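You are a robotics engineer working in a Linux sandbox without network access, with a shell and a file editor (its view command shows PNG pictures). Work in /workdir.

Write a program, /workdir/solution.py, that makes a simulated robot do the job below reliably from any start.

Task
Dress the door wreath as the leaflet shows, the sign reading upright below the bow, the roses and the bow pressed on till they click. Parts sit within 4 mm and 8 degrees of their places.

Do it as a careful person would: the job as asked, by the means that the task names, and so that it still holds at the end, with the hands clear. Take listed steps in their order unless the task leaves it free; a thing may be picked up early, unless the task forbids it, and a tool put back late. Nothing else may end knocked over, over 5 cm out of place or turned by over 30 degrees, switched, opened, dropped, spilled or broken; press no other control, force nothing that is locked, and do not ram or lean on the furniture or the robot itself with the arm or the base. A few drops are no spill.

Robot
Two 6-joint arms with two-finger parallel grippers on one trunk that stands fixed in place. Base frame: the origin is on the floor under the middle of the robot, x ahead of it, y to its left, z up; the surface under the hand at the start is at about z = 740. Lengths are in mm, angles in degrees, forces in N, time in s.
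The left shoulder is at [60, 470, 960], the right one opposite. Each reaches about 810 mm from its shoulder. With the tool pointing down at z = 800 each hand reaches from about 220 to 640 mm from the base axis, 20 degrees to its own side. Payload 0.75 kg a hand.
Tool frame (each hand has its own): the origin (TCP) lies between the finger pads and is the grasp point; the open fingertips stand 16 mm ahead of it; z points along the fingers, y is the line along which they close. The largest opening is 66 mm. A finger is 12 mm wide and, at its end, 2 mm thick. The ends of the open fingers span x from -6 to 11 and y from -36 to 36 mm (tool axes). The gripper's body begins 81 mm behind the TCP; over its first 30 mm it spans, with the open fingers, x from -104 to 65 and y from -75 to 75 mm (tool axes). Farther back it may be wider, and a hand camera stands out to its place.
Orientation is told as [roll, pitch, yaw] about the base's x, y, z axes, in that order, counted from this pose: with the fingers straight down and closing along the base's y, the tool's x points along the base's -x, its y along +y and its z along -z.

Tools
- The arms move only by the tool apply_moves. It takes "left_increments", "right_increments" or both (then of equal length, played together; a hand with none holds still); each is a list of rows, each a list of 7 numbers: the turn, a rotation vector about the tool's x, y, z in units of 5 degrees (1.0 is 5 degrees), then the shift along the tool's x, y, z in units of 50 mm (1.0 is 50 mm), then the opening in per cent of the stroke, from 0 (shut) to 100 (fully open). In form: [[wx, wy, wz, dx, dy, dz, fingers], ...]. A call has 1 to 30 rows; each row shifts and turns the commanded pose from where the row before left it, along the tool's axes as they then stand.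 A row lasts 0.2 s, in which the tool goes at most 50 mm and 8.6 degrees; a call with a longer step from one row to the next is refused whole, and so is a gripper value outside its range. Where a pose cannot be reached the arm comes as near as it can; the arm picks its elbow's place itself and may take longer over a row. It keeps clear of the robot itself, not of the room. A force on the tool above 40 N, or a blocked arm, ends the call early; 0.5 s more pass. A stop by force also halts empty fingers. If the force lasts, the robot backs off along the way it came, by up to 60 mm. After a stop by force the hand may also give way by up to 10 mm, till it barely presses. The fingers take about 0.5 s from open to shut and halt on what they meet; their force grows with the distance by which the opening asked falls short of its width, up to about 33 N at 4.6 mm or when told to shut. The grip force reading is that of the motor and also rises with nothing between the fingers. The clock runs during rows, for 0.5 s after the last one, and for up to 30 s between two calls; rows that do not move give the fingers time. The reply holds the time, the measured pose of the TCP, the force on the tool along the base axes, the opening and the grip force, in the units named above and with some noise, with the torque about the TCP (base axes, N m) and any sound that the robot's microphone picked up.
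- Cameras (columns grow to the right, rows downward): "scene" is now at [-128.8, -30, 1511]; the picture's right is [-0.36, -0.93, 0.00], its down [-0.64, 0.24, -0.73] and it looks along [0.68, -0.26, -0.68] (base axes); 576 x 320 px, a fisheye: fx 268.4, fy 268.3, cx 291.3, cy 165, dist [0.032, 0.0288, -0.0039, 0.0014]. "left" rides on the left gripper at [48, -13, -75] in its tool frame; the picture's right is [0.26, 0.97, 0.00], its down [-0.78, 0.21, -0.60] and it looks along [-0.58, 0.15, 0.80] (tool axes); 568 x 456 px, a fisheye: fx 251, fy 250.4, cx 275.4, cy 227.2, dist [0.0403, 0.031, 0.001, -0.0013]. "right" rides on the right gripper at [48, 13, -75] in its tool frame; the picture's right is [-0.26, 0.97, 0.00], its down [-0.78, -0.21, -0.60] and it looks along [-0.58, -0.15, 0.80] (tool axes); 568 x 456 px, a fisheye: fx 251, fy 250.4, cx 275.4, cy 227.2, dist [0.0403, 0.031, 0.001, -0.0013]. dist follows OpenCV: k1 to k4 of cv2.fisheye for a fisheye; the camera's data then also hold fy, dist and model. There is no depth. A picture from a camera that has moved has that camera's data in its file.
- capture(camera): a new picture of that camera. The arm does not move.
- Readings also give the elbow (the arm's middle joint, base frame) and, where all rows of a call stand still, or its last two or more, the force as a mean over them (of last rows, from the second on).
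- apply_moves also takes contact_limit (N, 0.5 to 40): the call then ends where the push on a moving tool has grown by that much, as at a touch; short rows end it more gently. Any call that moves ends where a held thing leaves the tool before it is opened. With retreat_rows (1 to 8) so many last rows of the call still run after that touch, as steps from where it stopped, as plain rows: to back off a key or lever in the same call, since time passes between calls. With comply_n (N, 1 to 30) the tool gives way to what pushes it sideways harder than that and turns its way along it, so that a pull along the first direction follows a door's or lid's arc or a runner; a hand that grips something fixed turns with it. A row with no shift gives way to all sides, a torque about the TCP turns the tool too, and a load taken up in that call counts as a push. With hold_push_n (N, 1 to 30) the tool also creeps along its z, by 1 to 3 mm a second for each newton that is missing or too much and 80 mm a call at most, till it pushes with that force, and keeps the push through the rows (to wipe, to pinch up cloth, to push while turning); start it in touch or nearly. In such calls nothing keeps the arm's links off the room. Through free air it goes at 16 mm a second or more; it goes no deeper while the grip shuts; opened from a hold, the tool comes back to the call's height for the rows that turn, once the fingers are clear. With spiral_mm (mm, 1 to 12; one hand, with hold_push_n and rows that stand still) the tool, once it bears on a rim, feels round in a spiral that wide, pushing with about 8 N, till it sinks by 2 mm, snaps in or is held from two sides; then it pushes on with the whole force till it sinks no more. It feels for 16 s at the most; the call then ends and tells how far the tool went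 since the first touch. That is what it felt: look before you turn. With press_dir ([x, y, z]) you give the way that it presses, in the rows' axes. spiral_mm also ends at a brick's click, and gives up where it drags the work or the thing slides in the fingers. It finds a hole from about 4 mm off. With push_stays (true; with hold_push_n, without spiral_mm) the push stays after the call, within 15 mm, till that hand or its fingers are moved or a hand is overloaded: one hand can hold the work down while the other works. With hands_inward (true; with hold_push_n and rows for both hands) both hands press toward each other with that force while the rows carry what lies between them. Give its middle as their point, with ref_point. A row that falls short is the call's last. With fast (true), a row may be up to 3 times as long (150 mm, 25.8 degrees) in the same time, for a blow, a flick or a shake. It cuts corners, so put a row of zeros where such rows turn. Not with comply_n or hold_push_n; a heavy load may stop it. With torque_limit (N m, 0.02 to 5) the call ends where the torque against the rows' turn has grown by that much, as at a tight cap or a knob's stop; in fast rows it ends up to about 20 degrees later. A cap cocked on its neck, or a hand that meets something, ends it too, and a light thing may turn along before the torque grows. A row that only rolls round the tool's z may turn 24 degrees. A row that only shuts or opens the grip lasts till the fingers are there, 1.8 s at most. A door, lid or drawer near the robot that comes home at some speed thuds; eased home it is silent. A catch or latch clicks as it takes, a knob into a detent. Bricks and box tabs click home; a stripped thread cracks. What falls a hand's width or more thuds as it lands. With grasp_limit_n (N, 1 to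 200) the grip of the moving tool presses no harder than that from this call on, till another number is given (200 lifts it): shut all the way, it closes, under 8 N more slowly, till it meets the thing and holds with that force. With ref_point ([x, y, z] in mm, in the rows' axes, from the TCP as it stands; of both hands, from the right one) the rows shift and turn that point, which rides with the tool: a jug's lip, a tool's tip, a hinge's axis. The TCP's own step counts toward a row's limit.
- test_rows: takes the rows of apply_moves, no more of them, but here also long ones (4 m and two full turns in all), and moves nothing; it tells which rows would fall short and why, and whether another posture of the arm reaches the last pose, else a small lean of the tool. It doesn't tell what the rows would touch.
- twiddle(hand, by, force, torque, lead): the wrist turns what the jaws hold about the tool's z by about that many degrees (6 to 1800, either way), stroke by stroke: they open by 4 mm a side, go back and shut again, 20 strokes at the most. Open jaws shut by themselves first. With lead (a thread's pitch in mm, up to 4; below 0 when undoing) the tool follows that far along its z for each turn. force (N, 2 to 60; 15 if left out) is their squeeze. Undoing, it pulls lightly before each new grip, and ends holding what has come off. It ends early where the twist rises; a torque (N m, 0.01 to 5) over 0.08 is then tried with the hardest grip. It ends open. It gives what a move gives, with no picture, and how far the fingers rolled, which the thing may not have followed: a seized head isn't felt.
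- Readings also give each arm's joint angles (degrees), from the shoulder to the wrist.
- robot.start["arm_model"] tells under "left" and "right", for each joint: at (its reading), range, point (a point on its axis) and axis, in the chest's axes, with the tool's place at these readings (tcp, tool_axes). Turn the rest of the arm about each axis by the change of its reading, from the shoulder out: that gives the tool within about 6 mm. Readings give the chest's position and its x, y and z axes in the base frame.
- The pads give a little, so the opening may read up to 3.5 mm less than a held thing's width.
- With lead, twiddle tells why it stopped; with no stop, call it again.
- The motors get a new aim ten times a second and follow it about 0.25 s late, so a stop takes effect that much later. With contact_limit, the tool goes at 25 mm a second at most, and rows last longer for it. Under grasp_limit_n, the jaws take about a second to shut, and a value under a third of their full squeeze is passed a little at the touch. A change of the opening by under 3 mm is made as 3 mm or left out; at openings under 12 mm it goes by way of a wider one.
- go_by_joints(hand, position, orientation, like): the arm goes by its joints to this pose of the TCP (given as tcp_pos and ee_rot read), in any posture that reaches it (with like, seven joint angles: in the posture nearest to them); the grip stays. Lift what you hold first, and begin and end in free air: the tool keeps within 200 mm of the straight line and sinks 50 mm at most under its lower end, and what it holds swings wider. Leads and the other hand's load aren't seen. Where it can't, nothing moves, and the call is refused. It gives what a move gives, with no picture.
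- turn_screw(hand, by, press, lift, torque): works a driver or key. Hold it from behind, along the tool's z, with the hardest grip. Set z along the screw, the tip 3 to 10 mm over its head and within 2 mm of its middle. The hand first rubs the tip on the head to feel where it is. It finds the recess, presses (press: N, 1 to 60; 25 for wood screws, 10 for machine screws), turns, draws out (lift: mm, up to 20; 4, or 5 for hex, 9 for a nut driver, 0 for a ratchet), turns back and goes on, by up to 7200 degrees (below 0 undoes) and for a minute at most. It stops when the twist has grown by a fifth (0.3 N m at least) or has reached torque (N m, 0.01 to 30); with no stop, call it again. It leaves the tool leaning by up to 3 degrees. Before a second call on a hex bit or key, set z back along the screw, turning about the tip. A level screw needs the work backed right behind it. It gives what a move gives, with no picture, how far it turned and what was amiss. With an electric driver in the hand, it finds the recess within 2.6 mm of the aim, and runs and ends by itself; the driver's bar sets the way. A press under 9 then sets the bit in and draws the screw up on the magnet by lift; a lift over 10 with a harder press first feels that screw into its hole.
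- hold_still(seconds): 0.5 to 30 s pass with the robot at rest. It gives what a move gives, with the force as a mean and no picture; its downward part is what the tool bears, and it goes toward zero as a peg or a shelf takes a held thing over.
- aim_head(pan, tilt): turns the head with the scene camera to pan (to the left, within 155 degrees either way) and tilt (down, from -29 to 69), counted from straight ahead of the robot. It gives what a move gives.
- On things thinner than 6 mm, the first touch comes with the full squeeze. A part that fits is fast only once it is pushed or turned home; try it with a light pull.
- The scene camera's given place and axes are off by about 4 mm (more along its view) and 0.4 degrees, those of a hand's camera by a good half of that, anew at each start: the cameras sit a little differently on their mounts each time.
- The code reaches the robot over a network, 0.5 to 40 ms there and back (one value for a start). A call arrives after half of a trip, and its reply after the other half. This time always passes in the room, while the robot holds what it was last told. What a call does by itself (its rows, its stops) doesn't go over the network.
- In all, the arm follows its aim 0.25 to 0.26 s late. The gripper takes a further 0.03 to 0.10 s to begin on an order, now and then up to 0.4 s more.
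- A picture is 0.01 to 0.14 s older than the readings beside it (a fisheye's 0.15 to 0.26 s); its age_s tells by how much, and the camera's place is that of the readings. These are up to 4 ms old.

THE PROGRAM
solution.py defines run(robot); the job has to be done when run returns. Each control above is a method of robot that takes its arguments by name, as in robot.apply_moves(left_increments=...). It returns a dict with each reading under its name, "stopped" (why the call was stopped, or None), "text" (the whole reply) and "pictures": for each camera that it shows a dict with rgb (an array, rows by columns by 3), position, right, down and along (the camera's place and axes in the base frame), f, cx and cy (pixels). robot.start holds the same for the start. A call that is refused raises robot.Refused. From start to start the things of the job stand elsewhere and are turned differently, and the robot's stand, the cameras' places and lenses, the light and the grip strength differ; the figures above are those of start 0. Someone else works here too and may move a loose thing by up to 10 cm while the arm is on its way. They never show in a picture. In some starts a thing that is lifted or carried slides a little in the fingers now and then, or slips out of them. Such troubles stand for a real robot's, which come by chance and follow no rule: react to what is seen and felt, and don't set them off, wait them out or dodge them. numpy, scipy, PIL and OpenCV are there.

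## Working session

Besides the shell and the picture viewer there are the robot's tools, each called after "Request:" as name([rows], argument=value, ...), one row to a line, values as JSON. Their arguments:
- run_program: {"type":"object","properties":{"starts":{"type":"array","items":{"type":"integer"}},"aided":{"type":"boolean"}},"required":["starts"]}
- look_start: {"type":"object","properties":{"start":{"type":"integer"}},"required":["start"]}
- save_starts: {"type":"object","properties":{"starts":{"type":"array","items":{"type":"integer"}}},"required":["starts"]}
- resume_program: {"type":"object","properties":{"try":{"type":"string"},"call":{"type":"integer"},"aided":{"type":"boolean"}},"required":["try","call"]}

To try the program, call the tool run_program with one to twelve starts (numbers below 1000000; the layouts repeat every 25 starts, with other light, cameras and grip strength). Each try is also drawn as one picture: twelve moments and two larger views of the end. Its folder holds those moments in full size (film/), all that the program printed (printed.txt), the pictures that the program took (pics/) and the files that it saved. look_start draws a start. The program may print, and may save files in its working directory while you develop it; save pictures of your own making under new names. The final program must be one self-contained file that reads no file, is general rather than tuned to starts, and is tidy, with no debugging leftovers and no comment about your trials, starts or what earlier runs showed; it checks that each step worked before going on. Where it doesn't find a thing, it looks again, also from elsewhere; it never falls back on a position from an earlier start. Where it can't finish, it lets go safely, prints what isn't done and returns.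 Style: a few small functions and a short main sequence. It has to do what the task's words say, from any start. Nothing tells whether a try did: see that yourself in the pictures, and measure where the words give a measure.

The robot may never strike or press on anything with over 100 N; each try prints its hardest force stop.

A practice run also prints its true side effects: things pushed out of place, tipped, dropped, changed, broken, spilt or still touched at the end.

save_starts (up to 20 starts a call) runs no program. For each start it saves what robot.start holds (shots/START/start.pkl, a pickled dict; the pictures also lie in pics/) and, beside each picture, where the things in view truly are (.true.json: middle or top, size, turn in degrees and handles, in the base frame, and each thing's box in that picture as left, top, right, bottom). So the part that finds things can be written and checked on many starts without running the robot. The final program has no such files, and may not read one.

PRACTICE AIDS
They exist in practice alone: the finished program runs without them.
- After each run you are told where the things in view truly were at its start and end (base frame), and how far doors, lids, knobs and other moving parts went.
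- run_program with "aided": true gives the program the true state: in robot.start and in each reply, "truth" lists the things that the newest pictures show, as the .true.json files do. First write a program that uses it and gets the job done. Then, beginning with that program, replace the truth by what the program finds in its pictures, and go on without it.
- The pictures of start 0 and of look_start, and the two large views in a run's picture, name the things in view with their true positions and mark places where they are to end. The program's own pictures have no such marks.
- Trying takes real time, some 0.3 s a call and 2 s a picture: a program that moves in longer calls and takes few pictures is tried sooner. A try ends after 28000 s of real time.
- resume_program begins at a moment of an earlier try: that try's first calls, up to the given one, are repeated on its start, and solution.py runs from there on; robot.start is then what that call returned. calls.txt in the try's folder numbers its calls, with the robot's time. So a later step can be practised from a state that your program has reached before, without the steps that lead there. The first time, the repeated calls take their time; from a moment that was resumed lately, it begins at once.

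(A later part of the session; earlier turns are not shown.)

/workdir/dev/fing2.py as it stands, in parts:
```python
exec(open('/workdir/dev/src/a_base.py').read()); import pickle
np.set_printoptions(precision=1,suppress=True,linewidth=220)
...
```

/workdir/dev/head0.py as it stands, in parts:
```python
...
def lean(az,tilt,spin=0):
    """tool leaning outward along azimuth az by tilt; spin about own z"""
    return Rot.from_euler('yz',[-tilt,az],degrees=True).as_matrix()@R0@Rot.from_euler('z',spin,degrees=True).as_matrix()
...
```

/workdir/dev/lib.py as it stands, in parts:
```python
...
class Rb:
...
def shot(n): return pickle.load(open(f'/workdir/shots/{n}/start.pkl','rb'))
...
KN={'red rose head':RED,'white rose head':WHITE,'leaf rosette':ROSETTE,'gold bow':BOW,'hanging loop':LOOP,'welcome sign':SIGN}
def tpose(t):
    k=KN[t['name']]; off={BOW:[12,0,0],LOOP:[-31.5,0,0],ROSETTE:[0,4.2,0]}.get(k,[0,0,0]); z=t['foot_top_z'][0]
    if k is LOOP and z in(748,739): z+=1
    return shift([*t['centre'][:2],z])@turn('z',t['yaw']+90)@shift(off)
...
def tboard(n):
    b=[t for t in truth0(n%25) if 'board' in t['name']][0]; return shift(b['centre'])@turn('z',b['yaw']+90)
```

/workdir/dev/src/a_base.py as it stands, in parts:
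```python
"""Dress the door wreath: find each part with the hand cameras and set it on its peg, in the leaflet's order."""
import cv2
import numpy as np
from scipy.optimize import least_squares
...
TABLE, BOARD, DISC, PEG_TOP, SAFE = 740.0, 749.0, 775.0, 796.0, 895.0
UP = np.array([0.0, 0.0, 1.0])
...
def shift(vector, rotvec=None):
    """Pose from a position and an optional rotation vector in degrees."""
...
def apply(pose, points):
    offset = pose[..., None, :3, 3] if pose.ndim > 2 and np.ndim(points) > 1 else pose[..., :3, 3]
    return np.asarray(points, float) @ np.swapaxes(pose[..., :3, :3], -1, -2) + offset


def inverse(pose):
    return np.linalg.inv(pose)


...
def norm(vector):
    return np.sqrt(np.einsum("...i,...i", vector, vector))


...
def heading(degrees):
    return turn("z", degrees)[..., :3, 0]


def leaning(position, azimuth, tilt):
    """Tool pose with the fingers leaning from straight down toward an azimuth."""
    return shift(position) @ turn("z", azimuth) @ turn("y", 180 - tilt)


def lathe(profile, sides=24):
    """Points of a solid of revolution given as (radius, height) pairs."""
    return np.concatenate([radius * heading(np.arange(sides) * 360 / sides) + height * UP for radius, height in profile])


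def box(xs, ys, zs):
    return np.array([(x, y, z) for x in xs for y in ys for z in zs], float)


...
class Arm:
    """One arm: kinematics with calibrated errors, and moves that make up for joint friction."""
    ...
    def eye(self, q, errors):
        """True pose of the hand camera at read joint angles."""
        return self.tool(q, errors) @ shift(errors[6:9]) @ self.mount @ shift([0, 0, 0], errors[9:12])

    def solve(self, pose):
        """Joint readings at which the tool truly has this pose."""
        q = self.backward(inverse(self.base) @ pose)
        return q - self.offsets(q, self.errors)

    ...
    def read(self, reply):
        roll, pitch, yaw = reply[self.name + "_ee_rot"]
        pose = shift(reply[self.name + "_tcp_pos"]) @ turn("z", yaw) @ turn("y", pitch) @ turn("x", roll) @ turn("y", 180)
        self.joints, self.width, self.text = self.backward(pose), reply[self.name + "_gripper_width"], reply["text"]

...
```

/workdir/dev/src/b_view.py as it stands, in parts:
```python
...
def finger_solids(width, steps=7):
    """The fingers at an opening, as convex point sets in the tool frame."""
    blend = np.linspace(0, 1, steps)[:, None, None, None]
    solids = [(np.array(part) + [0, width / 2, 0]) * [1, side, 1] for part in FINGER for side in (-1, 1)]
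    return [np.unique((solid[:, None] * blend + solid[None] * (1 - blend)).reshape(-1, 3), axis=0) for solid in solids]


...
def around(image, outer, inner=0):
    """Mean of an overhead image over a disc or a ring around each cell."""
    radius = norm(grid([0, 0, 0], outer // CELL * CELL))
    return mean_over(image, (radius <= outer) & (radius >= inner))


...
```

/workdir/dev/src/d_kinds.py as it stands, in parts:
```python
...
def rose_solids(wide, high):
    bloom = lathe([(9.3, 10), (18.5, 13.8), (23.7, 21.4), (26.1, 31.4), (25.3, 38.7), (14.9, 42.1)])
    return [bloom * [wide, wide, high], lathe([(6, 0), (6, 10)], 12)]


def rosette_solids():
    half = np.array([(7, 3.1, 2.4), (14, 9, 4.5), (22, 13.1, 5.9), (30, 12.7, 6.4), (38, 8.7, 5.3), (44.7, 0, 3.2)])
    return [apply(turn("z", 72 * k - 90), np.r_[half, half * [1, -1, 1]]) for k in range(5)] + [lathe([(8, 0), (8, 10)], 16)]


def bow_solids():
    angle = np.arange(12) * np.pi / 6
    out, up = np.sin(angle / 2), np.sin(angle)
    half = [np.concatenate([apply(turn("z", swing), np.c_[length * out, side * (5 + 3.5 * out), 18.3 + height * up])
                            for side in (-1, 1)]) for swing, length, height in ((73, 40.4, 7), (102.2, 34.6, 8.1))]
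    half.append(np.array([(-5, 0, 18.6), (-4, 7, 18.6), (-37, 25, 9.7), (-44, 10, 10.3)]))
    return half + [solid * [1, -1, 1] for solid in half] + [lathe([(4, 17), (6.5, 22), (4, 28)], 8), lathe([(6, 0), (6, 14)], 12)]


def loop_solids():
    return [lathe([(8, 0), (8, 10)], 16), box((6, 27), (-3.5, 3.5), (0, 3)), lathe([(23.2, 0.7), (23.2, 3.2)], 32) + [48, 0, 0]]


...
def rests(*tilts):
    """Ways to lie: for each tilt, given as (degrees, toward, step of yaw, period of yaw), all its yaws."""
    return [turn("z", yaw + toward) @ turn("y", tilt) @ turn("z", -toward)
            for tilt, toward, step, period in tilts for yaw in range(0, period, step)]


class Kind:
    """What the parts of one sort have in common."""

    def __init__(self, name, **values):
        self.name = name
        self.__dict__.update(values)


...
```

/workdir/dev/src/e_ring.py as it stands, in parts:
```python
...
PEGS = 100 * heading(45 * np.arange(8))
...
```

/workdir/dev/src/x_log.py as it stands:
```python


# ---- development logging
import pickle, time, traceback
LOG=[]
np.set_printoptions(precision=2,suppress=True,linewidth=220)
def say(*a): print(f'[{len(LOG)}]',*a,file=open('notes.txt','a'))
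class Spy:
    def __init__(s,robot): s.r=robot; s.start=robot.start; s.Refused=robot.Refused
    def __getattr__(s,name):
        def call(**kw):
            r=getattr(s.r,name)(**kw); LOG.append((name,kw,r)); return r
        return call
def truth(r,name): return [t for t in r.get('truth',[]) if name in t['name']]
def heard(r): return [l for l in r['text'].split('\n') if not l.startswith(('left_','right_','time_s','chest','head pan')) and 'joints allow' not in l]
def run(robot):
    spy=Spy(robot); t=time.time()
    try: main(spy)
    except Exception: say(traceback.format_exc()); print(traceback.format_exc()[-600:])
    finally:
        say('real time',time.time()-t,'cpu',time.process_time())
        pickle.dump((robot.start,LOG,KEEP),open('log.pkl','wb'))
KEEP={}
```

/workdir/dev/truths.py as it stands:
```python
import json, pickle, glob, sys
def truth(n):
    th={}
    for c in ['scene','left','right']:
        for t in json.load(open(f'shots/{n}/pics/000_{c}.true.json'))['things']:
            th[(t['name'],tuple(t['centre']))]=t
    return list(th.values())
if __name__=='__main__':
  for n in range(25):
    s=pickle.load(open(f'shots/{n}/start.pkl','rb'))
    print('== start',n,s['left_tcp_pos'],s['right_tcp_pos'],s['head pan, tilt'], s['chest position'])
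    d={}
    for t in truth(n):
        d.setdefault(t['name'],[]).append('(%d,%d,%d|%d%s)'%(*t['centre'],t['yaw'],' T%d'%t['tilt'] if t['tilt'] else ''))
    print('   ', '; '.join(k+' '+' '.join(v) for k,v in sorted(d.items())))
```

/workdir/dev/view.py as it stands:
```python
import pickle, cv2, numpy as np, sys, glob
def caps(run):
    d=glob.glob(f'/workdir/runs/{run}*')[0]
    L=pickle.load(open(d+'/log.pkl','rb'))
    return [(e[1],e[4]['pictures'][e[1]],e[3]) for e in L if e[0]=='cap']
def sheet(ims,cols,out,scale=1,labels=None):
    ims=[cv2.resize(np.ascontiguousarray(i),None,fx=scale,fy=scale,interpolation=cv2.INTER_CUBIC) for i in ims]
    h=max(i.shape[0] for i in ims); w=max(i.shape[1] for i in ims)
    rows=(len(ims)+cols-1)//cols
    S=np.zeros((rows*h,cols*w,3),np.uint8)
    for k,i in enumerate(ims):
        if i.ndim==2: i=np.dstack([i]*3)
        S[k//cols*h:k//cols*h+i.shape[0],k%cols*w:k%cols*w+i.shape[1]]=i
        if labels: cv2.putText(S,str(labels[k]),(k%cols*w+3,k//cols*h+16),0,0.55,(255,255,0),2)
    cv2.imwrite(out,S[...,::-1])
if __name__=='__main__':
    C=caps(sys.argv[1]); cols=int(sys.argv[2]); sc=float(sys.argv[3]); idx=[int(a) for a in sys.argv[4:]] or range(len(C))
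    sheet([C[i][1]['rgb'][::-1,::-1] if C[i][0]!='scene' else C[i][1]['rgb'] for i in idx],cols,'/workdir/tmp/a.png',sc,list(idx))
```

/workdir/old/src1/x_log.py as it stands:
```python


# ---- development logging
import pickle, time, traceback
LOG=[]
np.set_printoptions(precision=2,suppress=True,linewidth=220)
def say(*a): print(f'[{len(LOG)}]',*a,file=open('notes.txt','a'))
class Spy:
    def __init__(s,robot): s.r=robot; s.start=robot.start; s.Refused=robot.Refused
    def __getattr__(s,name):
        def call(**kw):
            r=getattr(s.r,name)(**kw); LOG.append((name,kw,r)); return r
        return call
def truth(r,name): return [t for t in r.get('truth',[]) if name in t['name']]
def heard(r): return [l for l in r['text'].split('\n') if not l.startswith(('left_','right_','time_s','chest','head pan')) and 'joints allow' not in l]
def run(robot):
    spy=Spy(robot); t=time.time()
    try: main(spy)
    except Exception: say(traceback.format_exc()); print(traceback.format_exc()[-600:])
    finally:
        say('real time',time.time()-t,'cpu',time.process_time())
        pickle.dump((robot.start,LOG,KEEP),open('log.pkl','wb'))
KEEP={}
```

```bash
cd /workdir; python3 - <<'E'
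s=open('dev/src/d_kinds.py').read()
s=s.replace("[(9.3, 10), (18.5, 13.8), (23.7, 21.4), (26.1, 31.4), (25.3, 38.7), (14.9, 42.1)]","[(9.3, 10), (18.3, 13.9), (23.5, 21.8), (26.2, 32), (25.4, 39), (14.9, 42.2)]").replace("lathe([(6, 0), (6, 10)], 12)","lathe([(6.5, 0), (6.5, 10)], 12)").replace("lathe([(6, 0), (6, 14)], 12)","lathe([(6.5, 0), (6.5, 14)], 12)")
s=s.replace("[(7, 3.1, 2.4), (14, 9, 4.5), (22, 13.1, 5.9), (30, 12.7, 6.4), (38, 8.7, 5.3), (44.7, 0, 3.2)]","[(7, 3, 2.4), (14, 9, 4.5), (22, 12.4, 6.3), (30, 12.3, 6.8), (38, 8.3, 5.6), (44.7, 0, 3.4)]")
s=s.replace("lathe([(8, 0), (8, 10)], 16), box((6, 27), (-3.5, 3.5), (0, 3)), lathe([(23.2, 0.7), (23.2, 3.2)], 32) + [48, 0, 0]","lathe([(7.8, 0), (7.8, 10.4)], 16), box((6, 26), (-3.6, 3.6), (0, 3)), lathe([(23.6, 0.2), (23.6, 2.2)], 32) + [47, 0, 0]")
s=s[:s.index('class Kind')]+'''@dataclass(eq=False)
class Kind:
    """What the parts of one sort have in common."""
    name: str
    seats: list  # (peg or None for the ring's middle, height over the pegs' discs) of each
    solids: list  # its shape, as convex point sets
    feature: callable  # what tells it from its background
    middle: tuple  # the point at which it is spotted
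    level: float  # the usual height of that point
    clues: list  # features whose overhead images go into score
    score: callable
    rests: list  # orientations in which it may lie
    bulk: list  # (x, y, radius, top) of cylinders that hold it
    grip: float  # height at which the finger tips hold it
    width: float  # its width there
    period: int = 360  # degrees after which it looks the same
    spins: tuple = tuple(range(0, 360, 6))  # directions in which the hand may lean over it
    clicks: bool = False


DIAGONALS = (1, 3, 7, 5)
ROSETTE = Kind("leaf rosette", [(peg, 0) for peg in DIAGONALS[::-1]], rosette_solids(), greenness, (0, 0, 5), 753, [greenness],
               lambda green: around(green, 36), rests((0, 0, 12, 72)), [(0, 0, 42, 6), (0, 0, 8, 10)], 5.5, 15, period=72)
SIGN = Kind("sign", [(None, 0)], [box((-20, 20), (-112, 112), (0.8, 4.5))], greyness, (0, 0, 5), 763, [novelty, greyness],
            plate_score, rests((0, 0, 6, 180)), [(0, y, 23, 5) for y in range(-96, 97, 32)], -3, 39, spins=(90, 270))
LOOP = Kind("hanging loop", [(0, 0)], loop_solids(), novelty, (47, 0, 2), 751, [novelty],
            wire_score, rests((0, 0, 15, 360)), [(0, 0, 8, 10), (47, 0, 25, 3)], 4.5, 15)
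RED = Kind("red rose", [(peg, 11.5) for peg in DIAGONALS], rose_solids(1, 1), redness, (0, 0, 27), 770, [redness],
           lambda red: around(red, 21), rests((0, 0, 1, 1), (56, 0, 30, 360)), [(0, 0, 27, 43)], 19, 51, period=6, clicks=True)
WHITE = Kind("white rose", [(peg, 11.5) for peg in (2, 4, 6)], rose_solids(0.87, 0.965), petals, (0, 0, 26), 770, [petals],
             lambda grey: around(grey, 19) - 0.5 * around(grey, 42, 32), RED.rests, [(0, 0, 24, 41)], 18, 44, period=6, clicks=True)
BOW = Kind("bow", [(0, 11.5)], bow_solids(), goldness, (-6, 0, 18), 762, [ribbon], lambda gold: 1.5 * around(gold, 27),
           rests((0, 0, 20, 360), (46, 0, 20, 360), (30, 105, 20, 360), (30, -105, 20, 360)), [(-4, 0, 43, 27)], 19.5, 14,
           spins=(90, 270), clicks=True)
LEAFLET_ORDER = (ROSETTE, SIGN, LOOP, RED, WHITE, BOW)


'''
open('dev/src/d_kinds.py','w').write(s)
s=open('dev/src/a_base.py').read()
s=s.replace("import cv2\n","from dataclasses import dataclass\n\nimport cv2\n",1)
open('dev/src/a_base.py','w').write(s)
E
cat > dev/src/g_plan.py <<'E'
# ---------------------------------------------------------------- planning

SPINS, TILTS, HOVER = np.arange(0, 360, 6), np.arange(-45, 46, 5), 32
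BOARD_HALF = np.array([180, 400])


def grasps(kind):
    """Tool poses in a part's frame, by the direction and the amount of the hand's lean."""
    deep = 13 * (kind.width > 40)
    points = np.c_[5 + 0.12 * TILTS * (not deep), 0 * TILTS, 16 - deep + 0 * TILTS]
    return leaning((kind.grip + deep) * UP, SPINS[:, None], TILTS) @ shift(-points)


def hand_points(width):
    """Points that outline the fingers, the camera and the gripper's body."""
    rim = [(x, y, z) for x in (-104, -60, -20, 20, 65) for y in range(-75, 76, 25) for z in (-81, -111)
           if abs(y) == 75 or x in (-104, 65) or z == -81]
    return np.concatenate(finger_solids(width, 4)[:2] + [box((24, 34), (-width / 2 - 23, width / 2 + 23), (-54,)), rim])


def cylinders(parts):
    """(x, y, radius, top) of the room that these (kind, pose) take."""
    rows = [[*apply(pose, (x, y, top / 2))[:2], radius, max(apply(pose, (x, y, top))[2], apply(pose, lathe([(radius, top / 2)]) + [x, y, 0])[:, 2].max())]
            for kind, pose in parts for x, y, radius, top in kind.bulk]
    return np.array(rows).reshape(-1, 4)


def ring_cylinders(ring):
    body = apply(ring, 100 * heading(np.arange(0, 360, 15)))
    return np.r_[body @ np.eye(3, 4) * [1, 1, 0, 0] + [0, 0, 22, DISC - 4], apply(ring, PEGS) @ np.eye(3, 4) * [1, 1, 0, 0] + [0, 0, 3, PEG_TOP]]


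def floor(board, points):
    return np.where((abs(apply(inverse(board), points)[..., :2]) < BOARD_HALF).all(-1), BOARD, TABLE)


def strain(arm, poses, width, board, obstacles):
    """How awkward each tool pose is; infinite where it is out of reach or the hand would hit something."""
    margin = np.minimum(arm.margin(poses), arm.margin(shift(HOVER * UP) @ poses) + 3)
    cost, near = np.full(margin.shape, np.inf), margin > 3
    points, q = apply(poses[near], hand_points(width)), arm.solve(poses[near])
    gap = np.full(len(points), 30.0)
    for x, y, radius, top in obstacles:
        gap = np.minimum(gap, np.maximum(np.hypot(points[..., 0] - x, points[..., 1] - y) - radius, points[..., 2] - top).min(1))
    low = (points[..., 2] - floor(board, points)).min(1)
    x, y, z = np.moveaxis(apply(inverse(board), points), -1, 0)
    outside = np.maximum(np.minimum(x - 190 - z / 3, 330 - abs(y)), np.minimum(y - 430, 70 - z)).max(1, initial=0)
    cost[near] = np.where((gap > 1) & (low > 0), 4 * np.exp(-margin[near] / 8) + 6 * np.exp(-gap / 4) + 2 * np.exp(-low / 3), np.inf)
    cost[near] += np.minimum(outside / 15, 3) + (q[:, 3] / 110) ** 2 + (q[:, 5] / 160) ** 2 + np.exp(-(q[:, 4] - 12) / 12)
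    return cost


def table(arm, kind, pose, board, obstacles, spins=None):
    """Strain of every grasp of a part at a pose."""
    cost, allowed = np.full((len(SPINS), len(TILTS)), np.inf), np.isin(SPINS, spins or kind.spins)
    obstacles = obstacles[norm(obstacles[:, :2] - pose[:2, 3]) < 200]
    cost[allowed] = strain(arm, pose @ grasps(kind)[allowed], opening(kind), board, obstacles) + ((TILTS - 30) / 50) ** 2
    return cost


def opening(kind):
    return min(kind.width + 20, 66)


E
cat > tmp/p1.py <<'E'
exec(open('/workdir/dev/lib.py').read())
A={n:Arm(Rb(shot(0)),n) for n in('left','right')}
def seat(ring,s): return ring@shift((0 if s[0] is None else PEGS[s[0]])+s[1]*UP)
# bow seat feasibility vs top peg position
ring0=lambda x,y:shift([x,y,DISC])
print('bow seat, right arm; rows x, cols y')
ys=range(-120,121,20); print('    ',*[f'{y:5d}' for y in ys])
for x in range(370,520,15):
    row=[]
    for y in ys:
        ring=ring0(x,y); placed=[(k,seat(ring,s)) for k in(RED,WHITE) for s in k.seats]
        row.append(table(A['right'],BOW,seat(ring,BOW.seats[0]),shift([x+60,y,749]),cylinders(placed)).min())
    print(x,*[f'{r:5.1f}' for r in row])
print('worst red/white seat right arm')
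for x in range(370,520,30):
    row=[]
    for y in ys:
        ring=ring0(x,y); placed=[]; w=0
        for k in(RED,WHITE):
            for s in k.seats:
                w=max(w,table(A['right'],k,seat(ring,s),shift([x+60,y,749]),cylinders(placed)).min()); placed.append((k,seat(ring,s)))
        row.append(w)
    print(x,*[f'{r:5.1f}' for r in row])
print('rosettes left arm')
for x in range(370,520,30):
    print(x,*[f'{max(table(A["left"],ROSETTE,seat(ring0(x,y),s),shift([x+60,y,749]),cylinders([])).min() for s in ROSETTE.seats):5.1f}' for y in ys])
t0=time.time(); table(A['right'],RED,seat(ring0(400,0),RED.seats[0]),shift([460,0,749]),ring_cylinders(ring0(400,0))); print(time.time()-t0,len(hand_points(30)))
print('bow picks')
for n in range(25):
    T=truth0(n); t=[t for t in T if 'bow' in t['name']][0]; P=tpose(t); ob=cylinders([(KN[u['name']],tpose(u)) for u in T if 'rose h' in u['name'] and u['tilt']<5])
    best=[]
    for lim in(0,10,20,30):
        best.append(min(table(A['right'],BOW,P@shift([0,0,19.5],[0,a,b])@shift([0,0,-19.5]),tboard(n),ob).min() for a in range(-lim,lim+1,10) for b in range(-lim,lim+1,10)))
    print(n,t['tilt'],round(norm((P[:3,3]-A['right'].shoulder)[:2])),np.round(best,1),end=' | ')
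E
python3 tmp/p1.py
```

```text
bow seat, right arm; rows x, cols y
      -120  -100   -80   -60   -40   -20     0    20    40    60    80   100   120
370   0.4   0.5   0.5   0.5   0.6   0.7   0.9   1.1   1.5   1.9   2.8   7.1   inf
385   0.5   0.5   0.5   0.6   0.7   0.9   1.1   1.4   1.9   2.5   3.8   inf   inf
400   0.5   0.6   0.6   0.7   0.9   1.1   1.4   1.8   2.4   3.6   inf   inf   inf
415   0.6   0.7   0.8   0.9   1.1   1.4   1.8   2.3   3.5   inf   inf   inf   inf
430   0.7   0.8   0.9   1.1   1.4   1.8   2.3   3.4   inf   inf   inf   inf   inf
445   0.8   1.0   1.2   1.5   1.9   2.4   3.4   inf   inf   inf   inf   inf   inf
460   1.1   1.3   1.6   2.0   2.6   3.7   inf   inf   inf   inf   inf   inf   inf
475   1.4   1.7   2.2   2.8   4.1   inf   inf   inf   inf   inf   inf   inf   inf
490   2.0   2.5   3.3   inf   inf   inf   inf   inf   inf   inf   inf   inf   inf
505   3.0   4.2   inf   inf   inf   inf   inf   inf   inf   inf   inf   inf   inf
worst red/white seat right arm
370   0.5   0.4   0.4   0.5   0.6   0.7   0.9   1.1   1.6   2.3   3.8   inf   inf
400   0.4   0.4   0.5   0.6   0.7   0.8   1.1   1.4   2.1   3.4   inf   inf   inf
430   0.4   0.4   0.5   0.6   0.8   1.0   1.4   2.0   3.0   inf   inf   inf   inf
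460   0.4   0.5   0.7   0.8   1.1   1.4   1.9   6.1   inf   inf   inf   inf   inf
490   0.6   0.7   0.9   1.2   1.6   2.3   inf   inf   inf   inf   inf   inf   inf
rosettes left arm
370   inf   inf   3.1   2.0   1.5   1.1   0.8   0.7   0.5   0.5   0.5   0.5   0.5
400   inf   inf   inf   3.1   2.0   1.5   1.2   0.9   0.7   0.6   0.5   0.5   0.5
430   inf   inf   inf   inf   6.1   2.1   1.6   1.2   0.9   0.8   0.6   0.5   0.5
460   inf   inf   inf   inf   inf   inf   2.3   1.8   1.3   1.0   0.8   0.7   0.6
490   inf   inf   inf   inf   inf   inf   inf   2.6   1.9   1.5   1.2   0.9   0.8
0.04297351837158203 439
bow picks
0 0 610 [0.5 0.5 0.5 0.5] | 1 33 610 [inf inf inf inf] | 2 0 675 [inf 5.3 4.1 3.9] | 3 0 621 [0.7 0.6 0.6 0.6] | 4 0 633 [inf 1.1 0.8 0.8] | 5 0 604 [1.2 0.7 0.6 0.5] | 6 0 635 [1.8 1.1 0.9 0.8] | 7 0 637 [inf 1.9 1.  1. ] | 8 0 608 [1.4 0.7 0.7 0.6] | 9 0 668 [2.9 2.8 2.7 2.5] | 10 0 618 [inf 1.2 0.8 0.8] | 11 0 709 [4.2 4.  3.9 3.8] | 12 0 715 [inf inf inf 6.3] | 13 0 589 [0.4 0.4 0.4 0.4] | 14 0 616 [0.6 0.5 0.5 0.5] | 15 0 733 [inf inf inf inf] | 16 0 606 [1.1 0.7 0.6 0.5] | 17 0 690 [inf inf inf 4.3] | 18 0 594 [0.6 0.5 0.5 0.5] | 19 0 679 [inf inf inf  2.] | 20 0 693 [inf inf 2.8 2.1] | 21 0 605 [2.1 0.9 0.7 0.6] | 22 48 653 [inf 2.6 2.  1.7] | 23 0 628 [2.8 1.  0.8 0.7] | 24 48 585 [3.6 1.4 1.3 0.9] | 
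```

```bash
cd /workdir/dev; ls -la . src tmp; cat mk.sh; cat src/a_base.py
```

```text
.:
total 144
drwxr-xr-x  3 agent agent 4096 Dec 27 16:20 .
drwxr-xr-x 10 agent agent 4096 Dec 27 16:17 ..
-rw-r--r--  1 agent agent 2189 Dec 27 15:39 aid.py
-rw-r--r--  1 agent agent 2445 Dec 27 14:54 cal1.py
-rw-r--r--  1 agent agent 2106 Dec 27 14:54 cal2.py
-rw-r--r--  1 agent agent  896 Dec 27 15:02 cal3.py
-rw-r--r--  1 agent agent 2049 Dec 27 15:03 e1.py
-rw-r--r--  1 agent agent 1705 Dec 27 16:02 e10.py
-rw-r--r--  1 agent agent 2308 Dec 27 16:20 e11.py
-rw-r--r--  1 agent agent 1849 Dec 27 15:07 e2.py
-rw-r--r--  1 agent agent 1591 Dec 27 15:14 e3.py
-rw-r--r--  1 agent agent  819 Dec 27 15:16 e4.py
-rw-r--r--  1 agent agent 1082 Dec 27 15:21 e5.py
-rw-r--r--  1 agent agent  708 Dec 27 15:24 e6.py
-rw-r--r--  1 agent agent  474 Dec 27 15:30 e7.py
-rw-r--r--  1 agent agent 1816 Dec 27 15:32 e8.py
-rw-r--r--  1 agent agent 2688 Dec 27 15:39 e9.py
-rw-r--r--  1 agent agent 2082 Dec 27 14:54 edge.py
-rw-r--r--  1 agent agent  569 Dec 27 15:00 fing.py
-rw-r--r--  1 agent agent  897 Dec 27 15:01 fing2.py
-rw-r--r--  1 agent agent  873 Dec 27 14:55 fr1.py
-rw-r--r--  1 agent agent  603 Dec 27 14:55 fr2.py
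-rw-r--r--  1 agent agent  574 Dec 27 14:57 fr3.py
-rw-r--r--  1 agent agent 1042 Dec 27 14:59 fr4.py
-rw-r--r--  1 agent agent 1558 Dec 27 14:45 geo.py
-rw-r--r--  1 agent agent 3392 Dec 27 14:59 head0.py
-rw-r--r--  1 agent agent  702 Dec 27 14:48 leaf.py
-rw-r--r--  1 agent agent 2889 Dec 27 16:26 lib.py
-rwxr-xr-x  1 agent agent  119 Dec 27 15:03 mk.sh
-rw-r--r--  1 agent agent  529 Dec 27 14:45 mont.py
-rw-r--r--  1 agent agent  935 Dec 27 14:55 plot.py
drwxr-xr-x  2 agent agent 4096 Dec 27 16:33 src
-rw-r--r--  1 agent agent  454 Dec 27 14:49 t1.py
-rw-r--r--  1 agent agent  960 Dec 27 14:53 t2.py
-rw-r--r--  1 agent agent  686 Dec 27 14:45 truths.py
-rw-r--r--  1 agent agent 1072 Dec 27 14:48 view.py

src:
total 64
drwxr-xr-x 2 agent agent  4096 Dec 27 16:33 .
drwxr-xr-x 3 agent agent  4096 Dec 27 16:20 ..
-rw-r--r-- 1 agent agent 10818 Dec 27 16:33 a_base.py
-rw-r--r-- 1 agent agent  6056 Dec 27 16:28 b_view.py
-rw-r--r-- 1 agent agent  4523 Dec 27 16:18 c_fit.py
-rw-r--r-- 1 agent agent  4361 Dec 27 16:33 d_kinds.py
-rw-r--r-- 1 agent agent  5288 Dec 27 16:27 e_ring.py
-rw-r--r-- 1 agent agent  1035 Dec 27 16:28 f_find.py
-rw-r--r-- 1 agent agent  3190 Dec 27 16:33 g_plan.py
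-rw-r--r-- 1 agent agent   972 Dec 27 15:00 x_log.py
#!/bin/bash
cd /workdir; cat dev/src/[a-w]_*.py dev/src/x_log.py "$@" > solution.py; python3 -m py_compile solution.py
"""Dress the door wreath: find each part with the hand cameras and set it on its peg, in the leaflet's order."""
from dataclasses import dataclass

import cv2
import numpy as np
from scipy.optimize import least_squares
from scipy.spatial.transform import Rotation

TABLE, BOARD, DISC, PEG_TOP, SAFE = 740.0, 749.0, 775.0, 796.0, 895.0
UP = np.array([0.0, 0.0, 1.0])


class Trouble(Exception):
    """A step that did not work out."""


# ---------------------------------------------------------------- geometry
# Poses are 4x4 matrices in mm; most of these helpers also take stacks of them.

def turn(axis, degrees):
    """Pose that turns about the x, y or z axis."""
    c, s = np.cos(np.radians(degrees)), np.sin(np.radians(degrees))
    i, j = {"x": (1, 2), "y": (2, 0), "z": (0, 1)}[axis]
    pose = np.zeros(np.shape(c) + (4, 4)) + np.eye(4)
    pose[..., i, i], pose[..., i, j], pose[..., j, i], pose[..., j, j] = c, -s, s, c
    return pose


def shift(vector, rotvec=None):
    """Pose from a position and an optional rotation vector in degrees."""
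    pose = np.zeros(np.shape(vector)[:-1] + (4, 4)) + np.eye(4)
    pose[..., :3, 3] = vector
    if rotvec is not None:
        pose[:3, :3] = cv2.Rodrigues(np.radians(np.asarray(rotvec, float)))[0]
    return pose


def apply(pose, points):
    offset = pose[..., None, :3, 3] if pose.ndim > 2 and np.ndim(points) > 1 else pose[..., :3, 3]
    return np.asarray(points, float) @ np.swapaxes(pose[..., :3, :3], -1, -2) + offset


def inverse(pose):
    return np.linalg.inv(pose)


def rotvec(pose):
    return Rotation.from_matrix(pose[:3, :3]).as_rotvec(degrees=True)


def norm(vector):
    return np.sqrt(np.einsum("...i,...i", vector, vector))


def ramp(value, low, high):
    return np.clip((value - low) / (high - low), 0, 1)


def arccos(value):
    return np.degrees(np.arccos(np.clip(value, -1, 1)))


def wrap(degrees, period=360):
    return (degrees + period / 2) % period - period / 2


def bearing(vector):
    return np.degrees(np.arctan2(vector[..., 1], vector[..., 0]))


def heading(degrees):
    return turn("z", degrees)[..., :3, 0]


def leaning(position, azimuth, tilt):
    """Tool pose with the fingers leaning from straight down toward an azimuth."""
    return shift(position) @ turn("z", azimuth) @ turn("y", 180 - tilt)


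def lathe(profile, sides=24):
    """Points of a solid of revolution given as (radius, height) pairs."""
    return np.concatenate([radius * heading(np.arange(sides) * 360 / sides) + height * UP for radius, height in profile])


def box(xs, ys, zs):
    return np.array([(x, y, z) for x in xs for y in ys for z in zs], float)


# -------------------------------------------------------------------- arms

UPPER_ARM, KINK = np.hypot(60, 300), np.degrees(np.arctan2(60, 300))
LOW = np.array([-170, -100, 24, -170, 12, -172])
HIGH = np.array([170, 68, 170, 170, 122, 172])
SLACK = np.array([0.09, 0.82, 0.3, 0.05, 0.05, 0.05])  # degrees by which friction holds a joint back
DROOP = np.array([0.0, -0.7, 0.1, 0.0, -0.2, 0.0])  # degrees by which a joint is led against gravity
STIFFNESS = np.array([1, 4.5, 3.8, np.inf, 1.5, np.inf])  # N m per degree


class Arm:
    """One arm: kinematics with calibrated errors, and moves that make up for joint friction."""

    def __init__(self, robot, name):
        self.robot, self.name = robot, name
        self.side = 1 if name == "right" else -1
        self.shoulder = np.array([60.0, -470.0 * self.side, 960.0])
        self.errors, self.base = np.zeros(15), np.eye(4)
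        self.way, self.opening = np.zeros(6), 100.0
        self.read(robot.start)
        self.sent = self.forward(self.joints)
        self.mount = inverse(self.sent) @ camera_pose(robot.start["pictures"][name])

    def forward(self, q):
        pose = shift(self.shoulder) @ turn("z", self.side * q[0]) @ turn("y", q[1]) @ shift([60, 0, 300])
        pose = pose @ turn("y", q[2]) @ shift([0, 0, 300]) @ turn("z", self.side * q[3])
        return pose @ turn("y", q[4]) @ turn("z", self.side * q[5]) @ shift([0, 0, 200])

    def backward(self, pose):
        """Joint angles of a pose; the elbow comes out straight where it is too far away."""
        wrist = pose[..., :3, 3] - 200 * pose[..., :3, 2] - self.shoulder
        span, azimuth = np.minimum(norm(wrist), UPPER_ARM + 300), bearing(wrist)
        elbow = arccos((span ** 2 - UPPER_ARM ** 2 - 300 ** 2) / (600 * UPPER_ARM)) + KINK
        lift = arccos((span ** 2 + UPPER_ARM ** 2 - 300 ** 2) / (2 * span * UPPER_ARM))
        lean = arccos(wrist[..., 2] / norm(wrist)) - lift - KINK
        hand = turn("y", -lean - elbow) @ turn("z", -azimuth) @ pose
        roll, pitch, spin = bearing(hand[..., 2]), arccos(hand[..., 2, 2]), bearing(hand[..., 2, :2] * [-1, 1])
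        return np.stack([self.side * azimuth, lean, elbow, self.side * roll, pitch, self.side * spin], -1)

    def offsets(self, q, errors):
        """True minus read joint angles: encoder offsets and sag under gravity."""
        upper, fore, hand = (np.sin(np.radians(q[..., links].sum(-1) + kink))
                             for links, kink in (([1], KINK), ([1, 2], 0), ([1, 2, 4], 0)))
        sag = np.stack([upper + 0.6 * fore - 1.3, fore - 1, hand], -1) * errors[12:]
        return errors[:6] + sag @ np.eye(6)[[1, 2, 4]]

    def tool(self, q=None, errors=None):
        """True tool pose at read joint angles."""
        q, errors = self.joints if q is None else q, self.errors if errors is None else errors
        return self.base @ self.forward(q + self.offsets(q, errors))

    def eye(self, q, errors):
        """True pose of the hand camera at read joint angles."""
        return self.tool(q, errors) @ shift(errors[6:9]) @ self.mount @ shift([0, 0, 0], errors[9:12])

    def solve(self, pose):
        """Joint readings at which the tool truly has this pose."""
        q = self.backward(inverse(self.base) @ pose)
        return q - self.offsets(q, self.errors)

    def margin(self, pose):
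        """Degrees that are left to the nearest joint limit; below zero the pose is out of reach."""
        q = self.solve(pose)
        return np.minimum(q - LOW, HIGH - q).min(-1)

    def read(self, reply):
        roll, pitch, yaw = reply[self.name + "_ee_rot"]
        pose = shift(reply[self.name + "_tcp_pos"]) @ turn("z", yaw) @ turn("y", pitch) @ turn("x", roll) @ turn("y", 180)
        self.joints, self.width, self.text = self.backward(pose), reply[self.name + "_gripper_width"], reply["text"]

    def send(self, commands, pace=40.0, rest=0, **options):
        """Play commanded joint angles at no more than pace mm a row, then some rows at rest."""
        rows = []
        for command in commands:
            last = self.backward(self.sent)
            poses = [self.forward(q) for q in np.linspace(last, command, 5)]
            steps = [inverse(a) @ b for a, b in zip(poses, poses[1:])]
            length = 4 * max(max(norm(step[:3, 3]) / (pace if rows else 45), norm(rotvec(step)) / 7.5) for step in steps)
            for q in np.linspace(last, command, int(length) + 2)[1:]:
                step, self.sent = inverse(self.sent) @ self.forward(q), self.forward(q)
                rows.append([*(rotvec(step) / 5).tolist(), *(step[:3, 3] / 50).tolist(), self.opening])
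        rows += [[0, 0, 0, 0, 0, 0, self.opening]] * rest
        for first in range(0, len(rows), 30):
            reply = self.robot.apply_moves(**{self.name + "_increments": rows[first:first + 30]}, **options)
            self.read(reply)
            if reply["stopped"] or "out of reach" in reply["text"]:
                self.sent, self.way = self.forward(self.joints + DROOP), np.zeros(6)
                raise Trouble(f"the {self.name} arm stopped short: {reply['stopped'] or 'out of reach'}")

    def follow(self, path, pace=40.0, free=True):
        """Go through joint angles, leading each joint by its friction."""
        path, commands = [self.joints, *path], []
        for here, there in zip(path, path[1:]):
            self.way = np.where(abs(there - here) > 0.04, np.sign(there - here), self.way)
            commands += [q + DROOP + SLACK * self.way for q in ([there] if commands else [here, there])]
        self.send(commands, pace)
        if free:
            self.sent = self.forward(commands[-1] + 0.8 * (self.joints - path[-1]))

    def line(self, pose, pace=15.0, free=True):
        """Go to a pose on a straight line; free tells that nothing is touched on the way."""
        start = self.tool()
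        step = inverse(start) @ pose
        count = int(max(norm(step[:3, 3]) / 15, norm(rotvec(step)) / 5)) + 1
        shares = np.arange(1, count + 1) / count
        self.follow([self.solve(start @ shift(step[:3, 3] * f, rotvec(step) * f)) for f in shares], pace, free)

    def settle(self, pose, point, within=0.8):
        """Correct until a point of the tool is where the pose puts it; height counts less."""
        for _ in range(8):
            if norm((apply(self.tool(), point) - apply(pose, point)) * [1, 1, 0.4]) < within:
                break
            self.follow([self.solve(pose)], 5)

    def press(self, pose, force):
        """Lead the joints beyond a pose by what it takes to push straight down with a force."""
        q = self.solve(pose)
        levers = np.array([self.forward(q + step)[2, 3] - self.forward(q)[2, 3] for step in np.eye(6) * np.degrees(1e-3)])
        self.send([q + DROOP + SLACK * self.way - force * levers / STIFFNESS], rest=1)

    def raised(self, pose, height=SAFE):
        """The pose at a height that clears the table, drawn in where the arm is too short for it."""
        pose = shift(UP * max(0, height - pose[2, 3])) @ pose
        inward = heading(bearing(self.shoulder - pose[:3, 3]))
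        while self.solve(pose)[2] < LOW[2] + 1:
            pose = shift(inward * 3) @ pose
        return pose

    def travel(self, pose):
        """Go to a pose by way of the free air above the table."""
        if self.tool()[2, 3] < SAFE - 10:
            self.line(self.raised(self.tool()), 25)
        path = np.linspace(self.joints, self.solve(self.raised(pose)), 9)[1:]
        self.follow([self.solve(self.raised(self.tool(q), SAFE - 10)) for q in path])
        if pose[2, 3] < SAFE:
            self.line(pose, 25)

    def home(self):
        azimuth = -12 * self.side
        pose = leaning(self.shoulder + 380 * heading(azimuth) + 20 * UP, azimuth, 0)
        if norm(self.tool()[:3, 3] - pose[:3, 3]) > 20:
            self.travel(pose)

    def fingers(self, width, **options):
        self.opening = float(np.clip(width / 0.66, 0, 100))
        self.send([], rest=1, **options)
        self.send([], rest=2, **options)

    def look(self):
        self.send([], rest=1)
        return View(self.robot.capture(camera=self.name)["pictures"][self.name], self)

ls: cannot access 'tmp': No such file or directory
```

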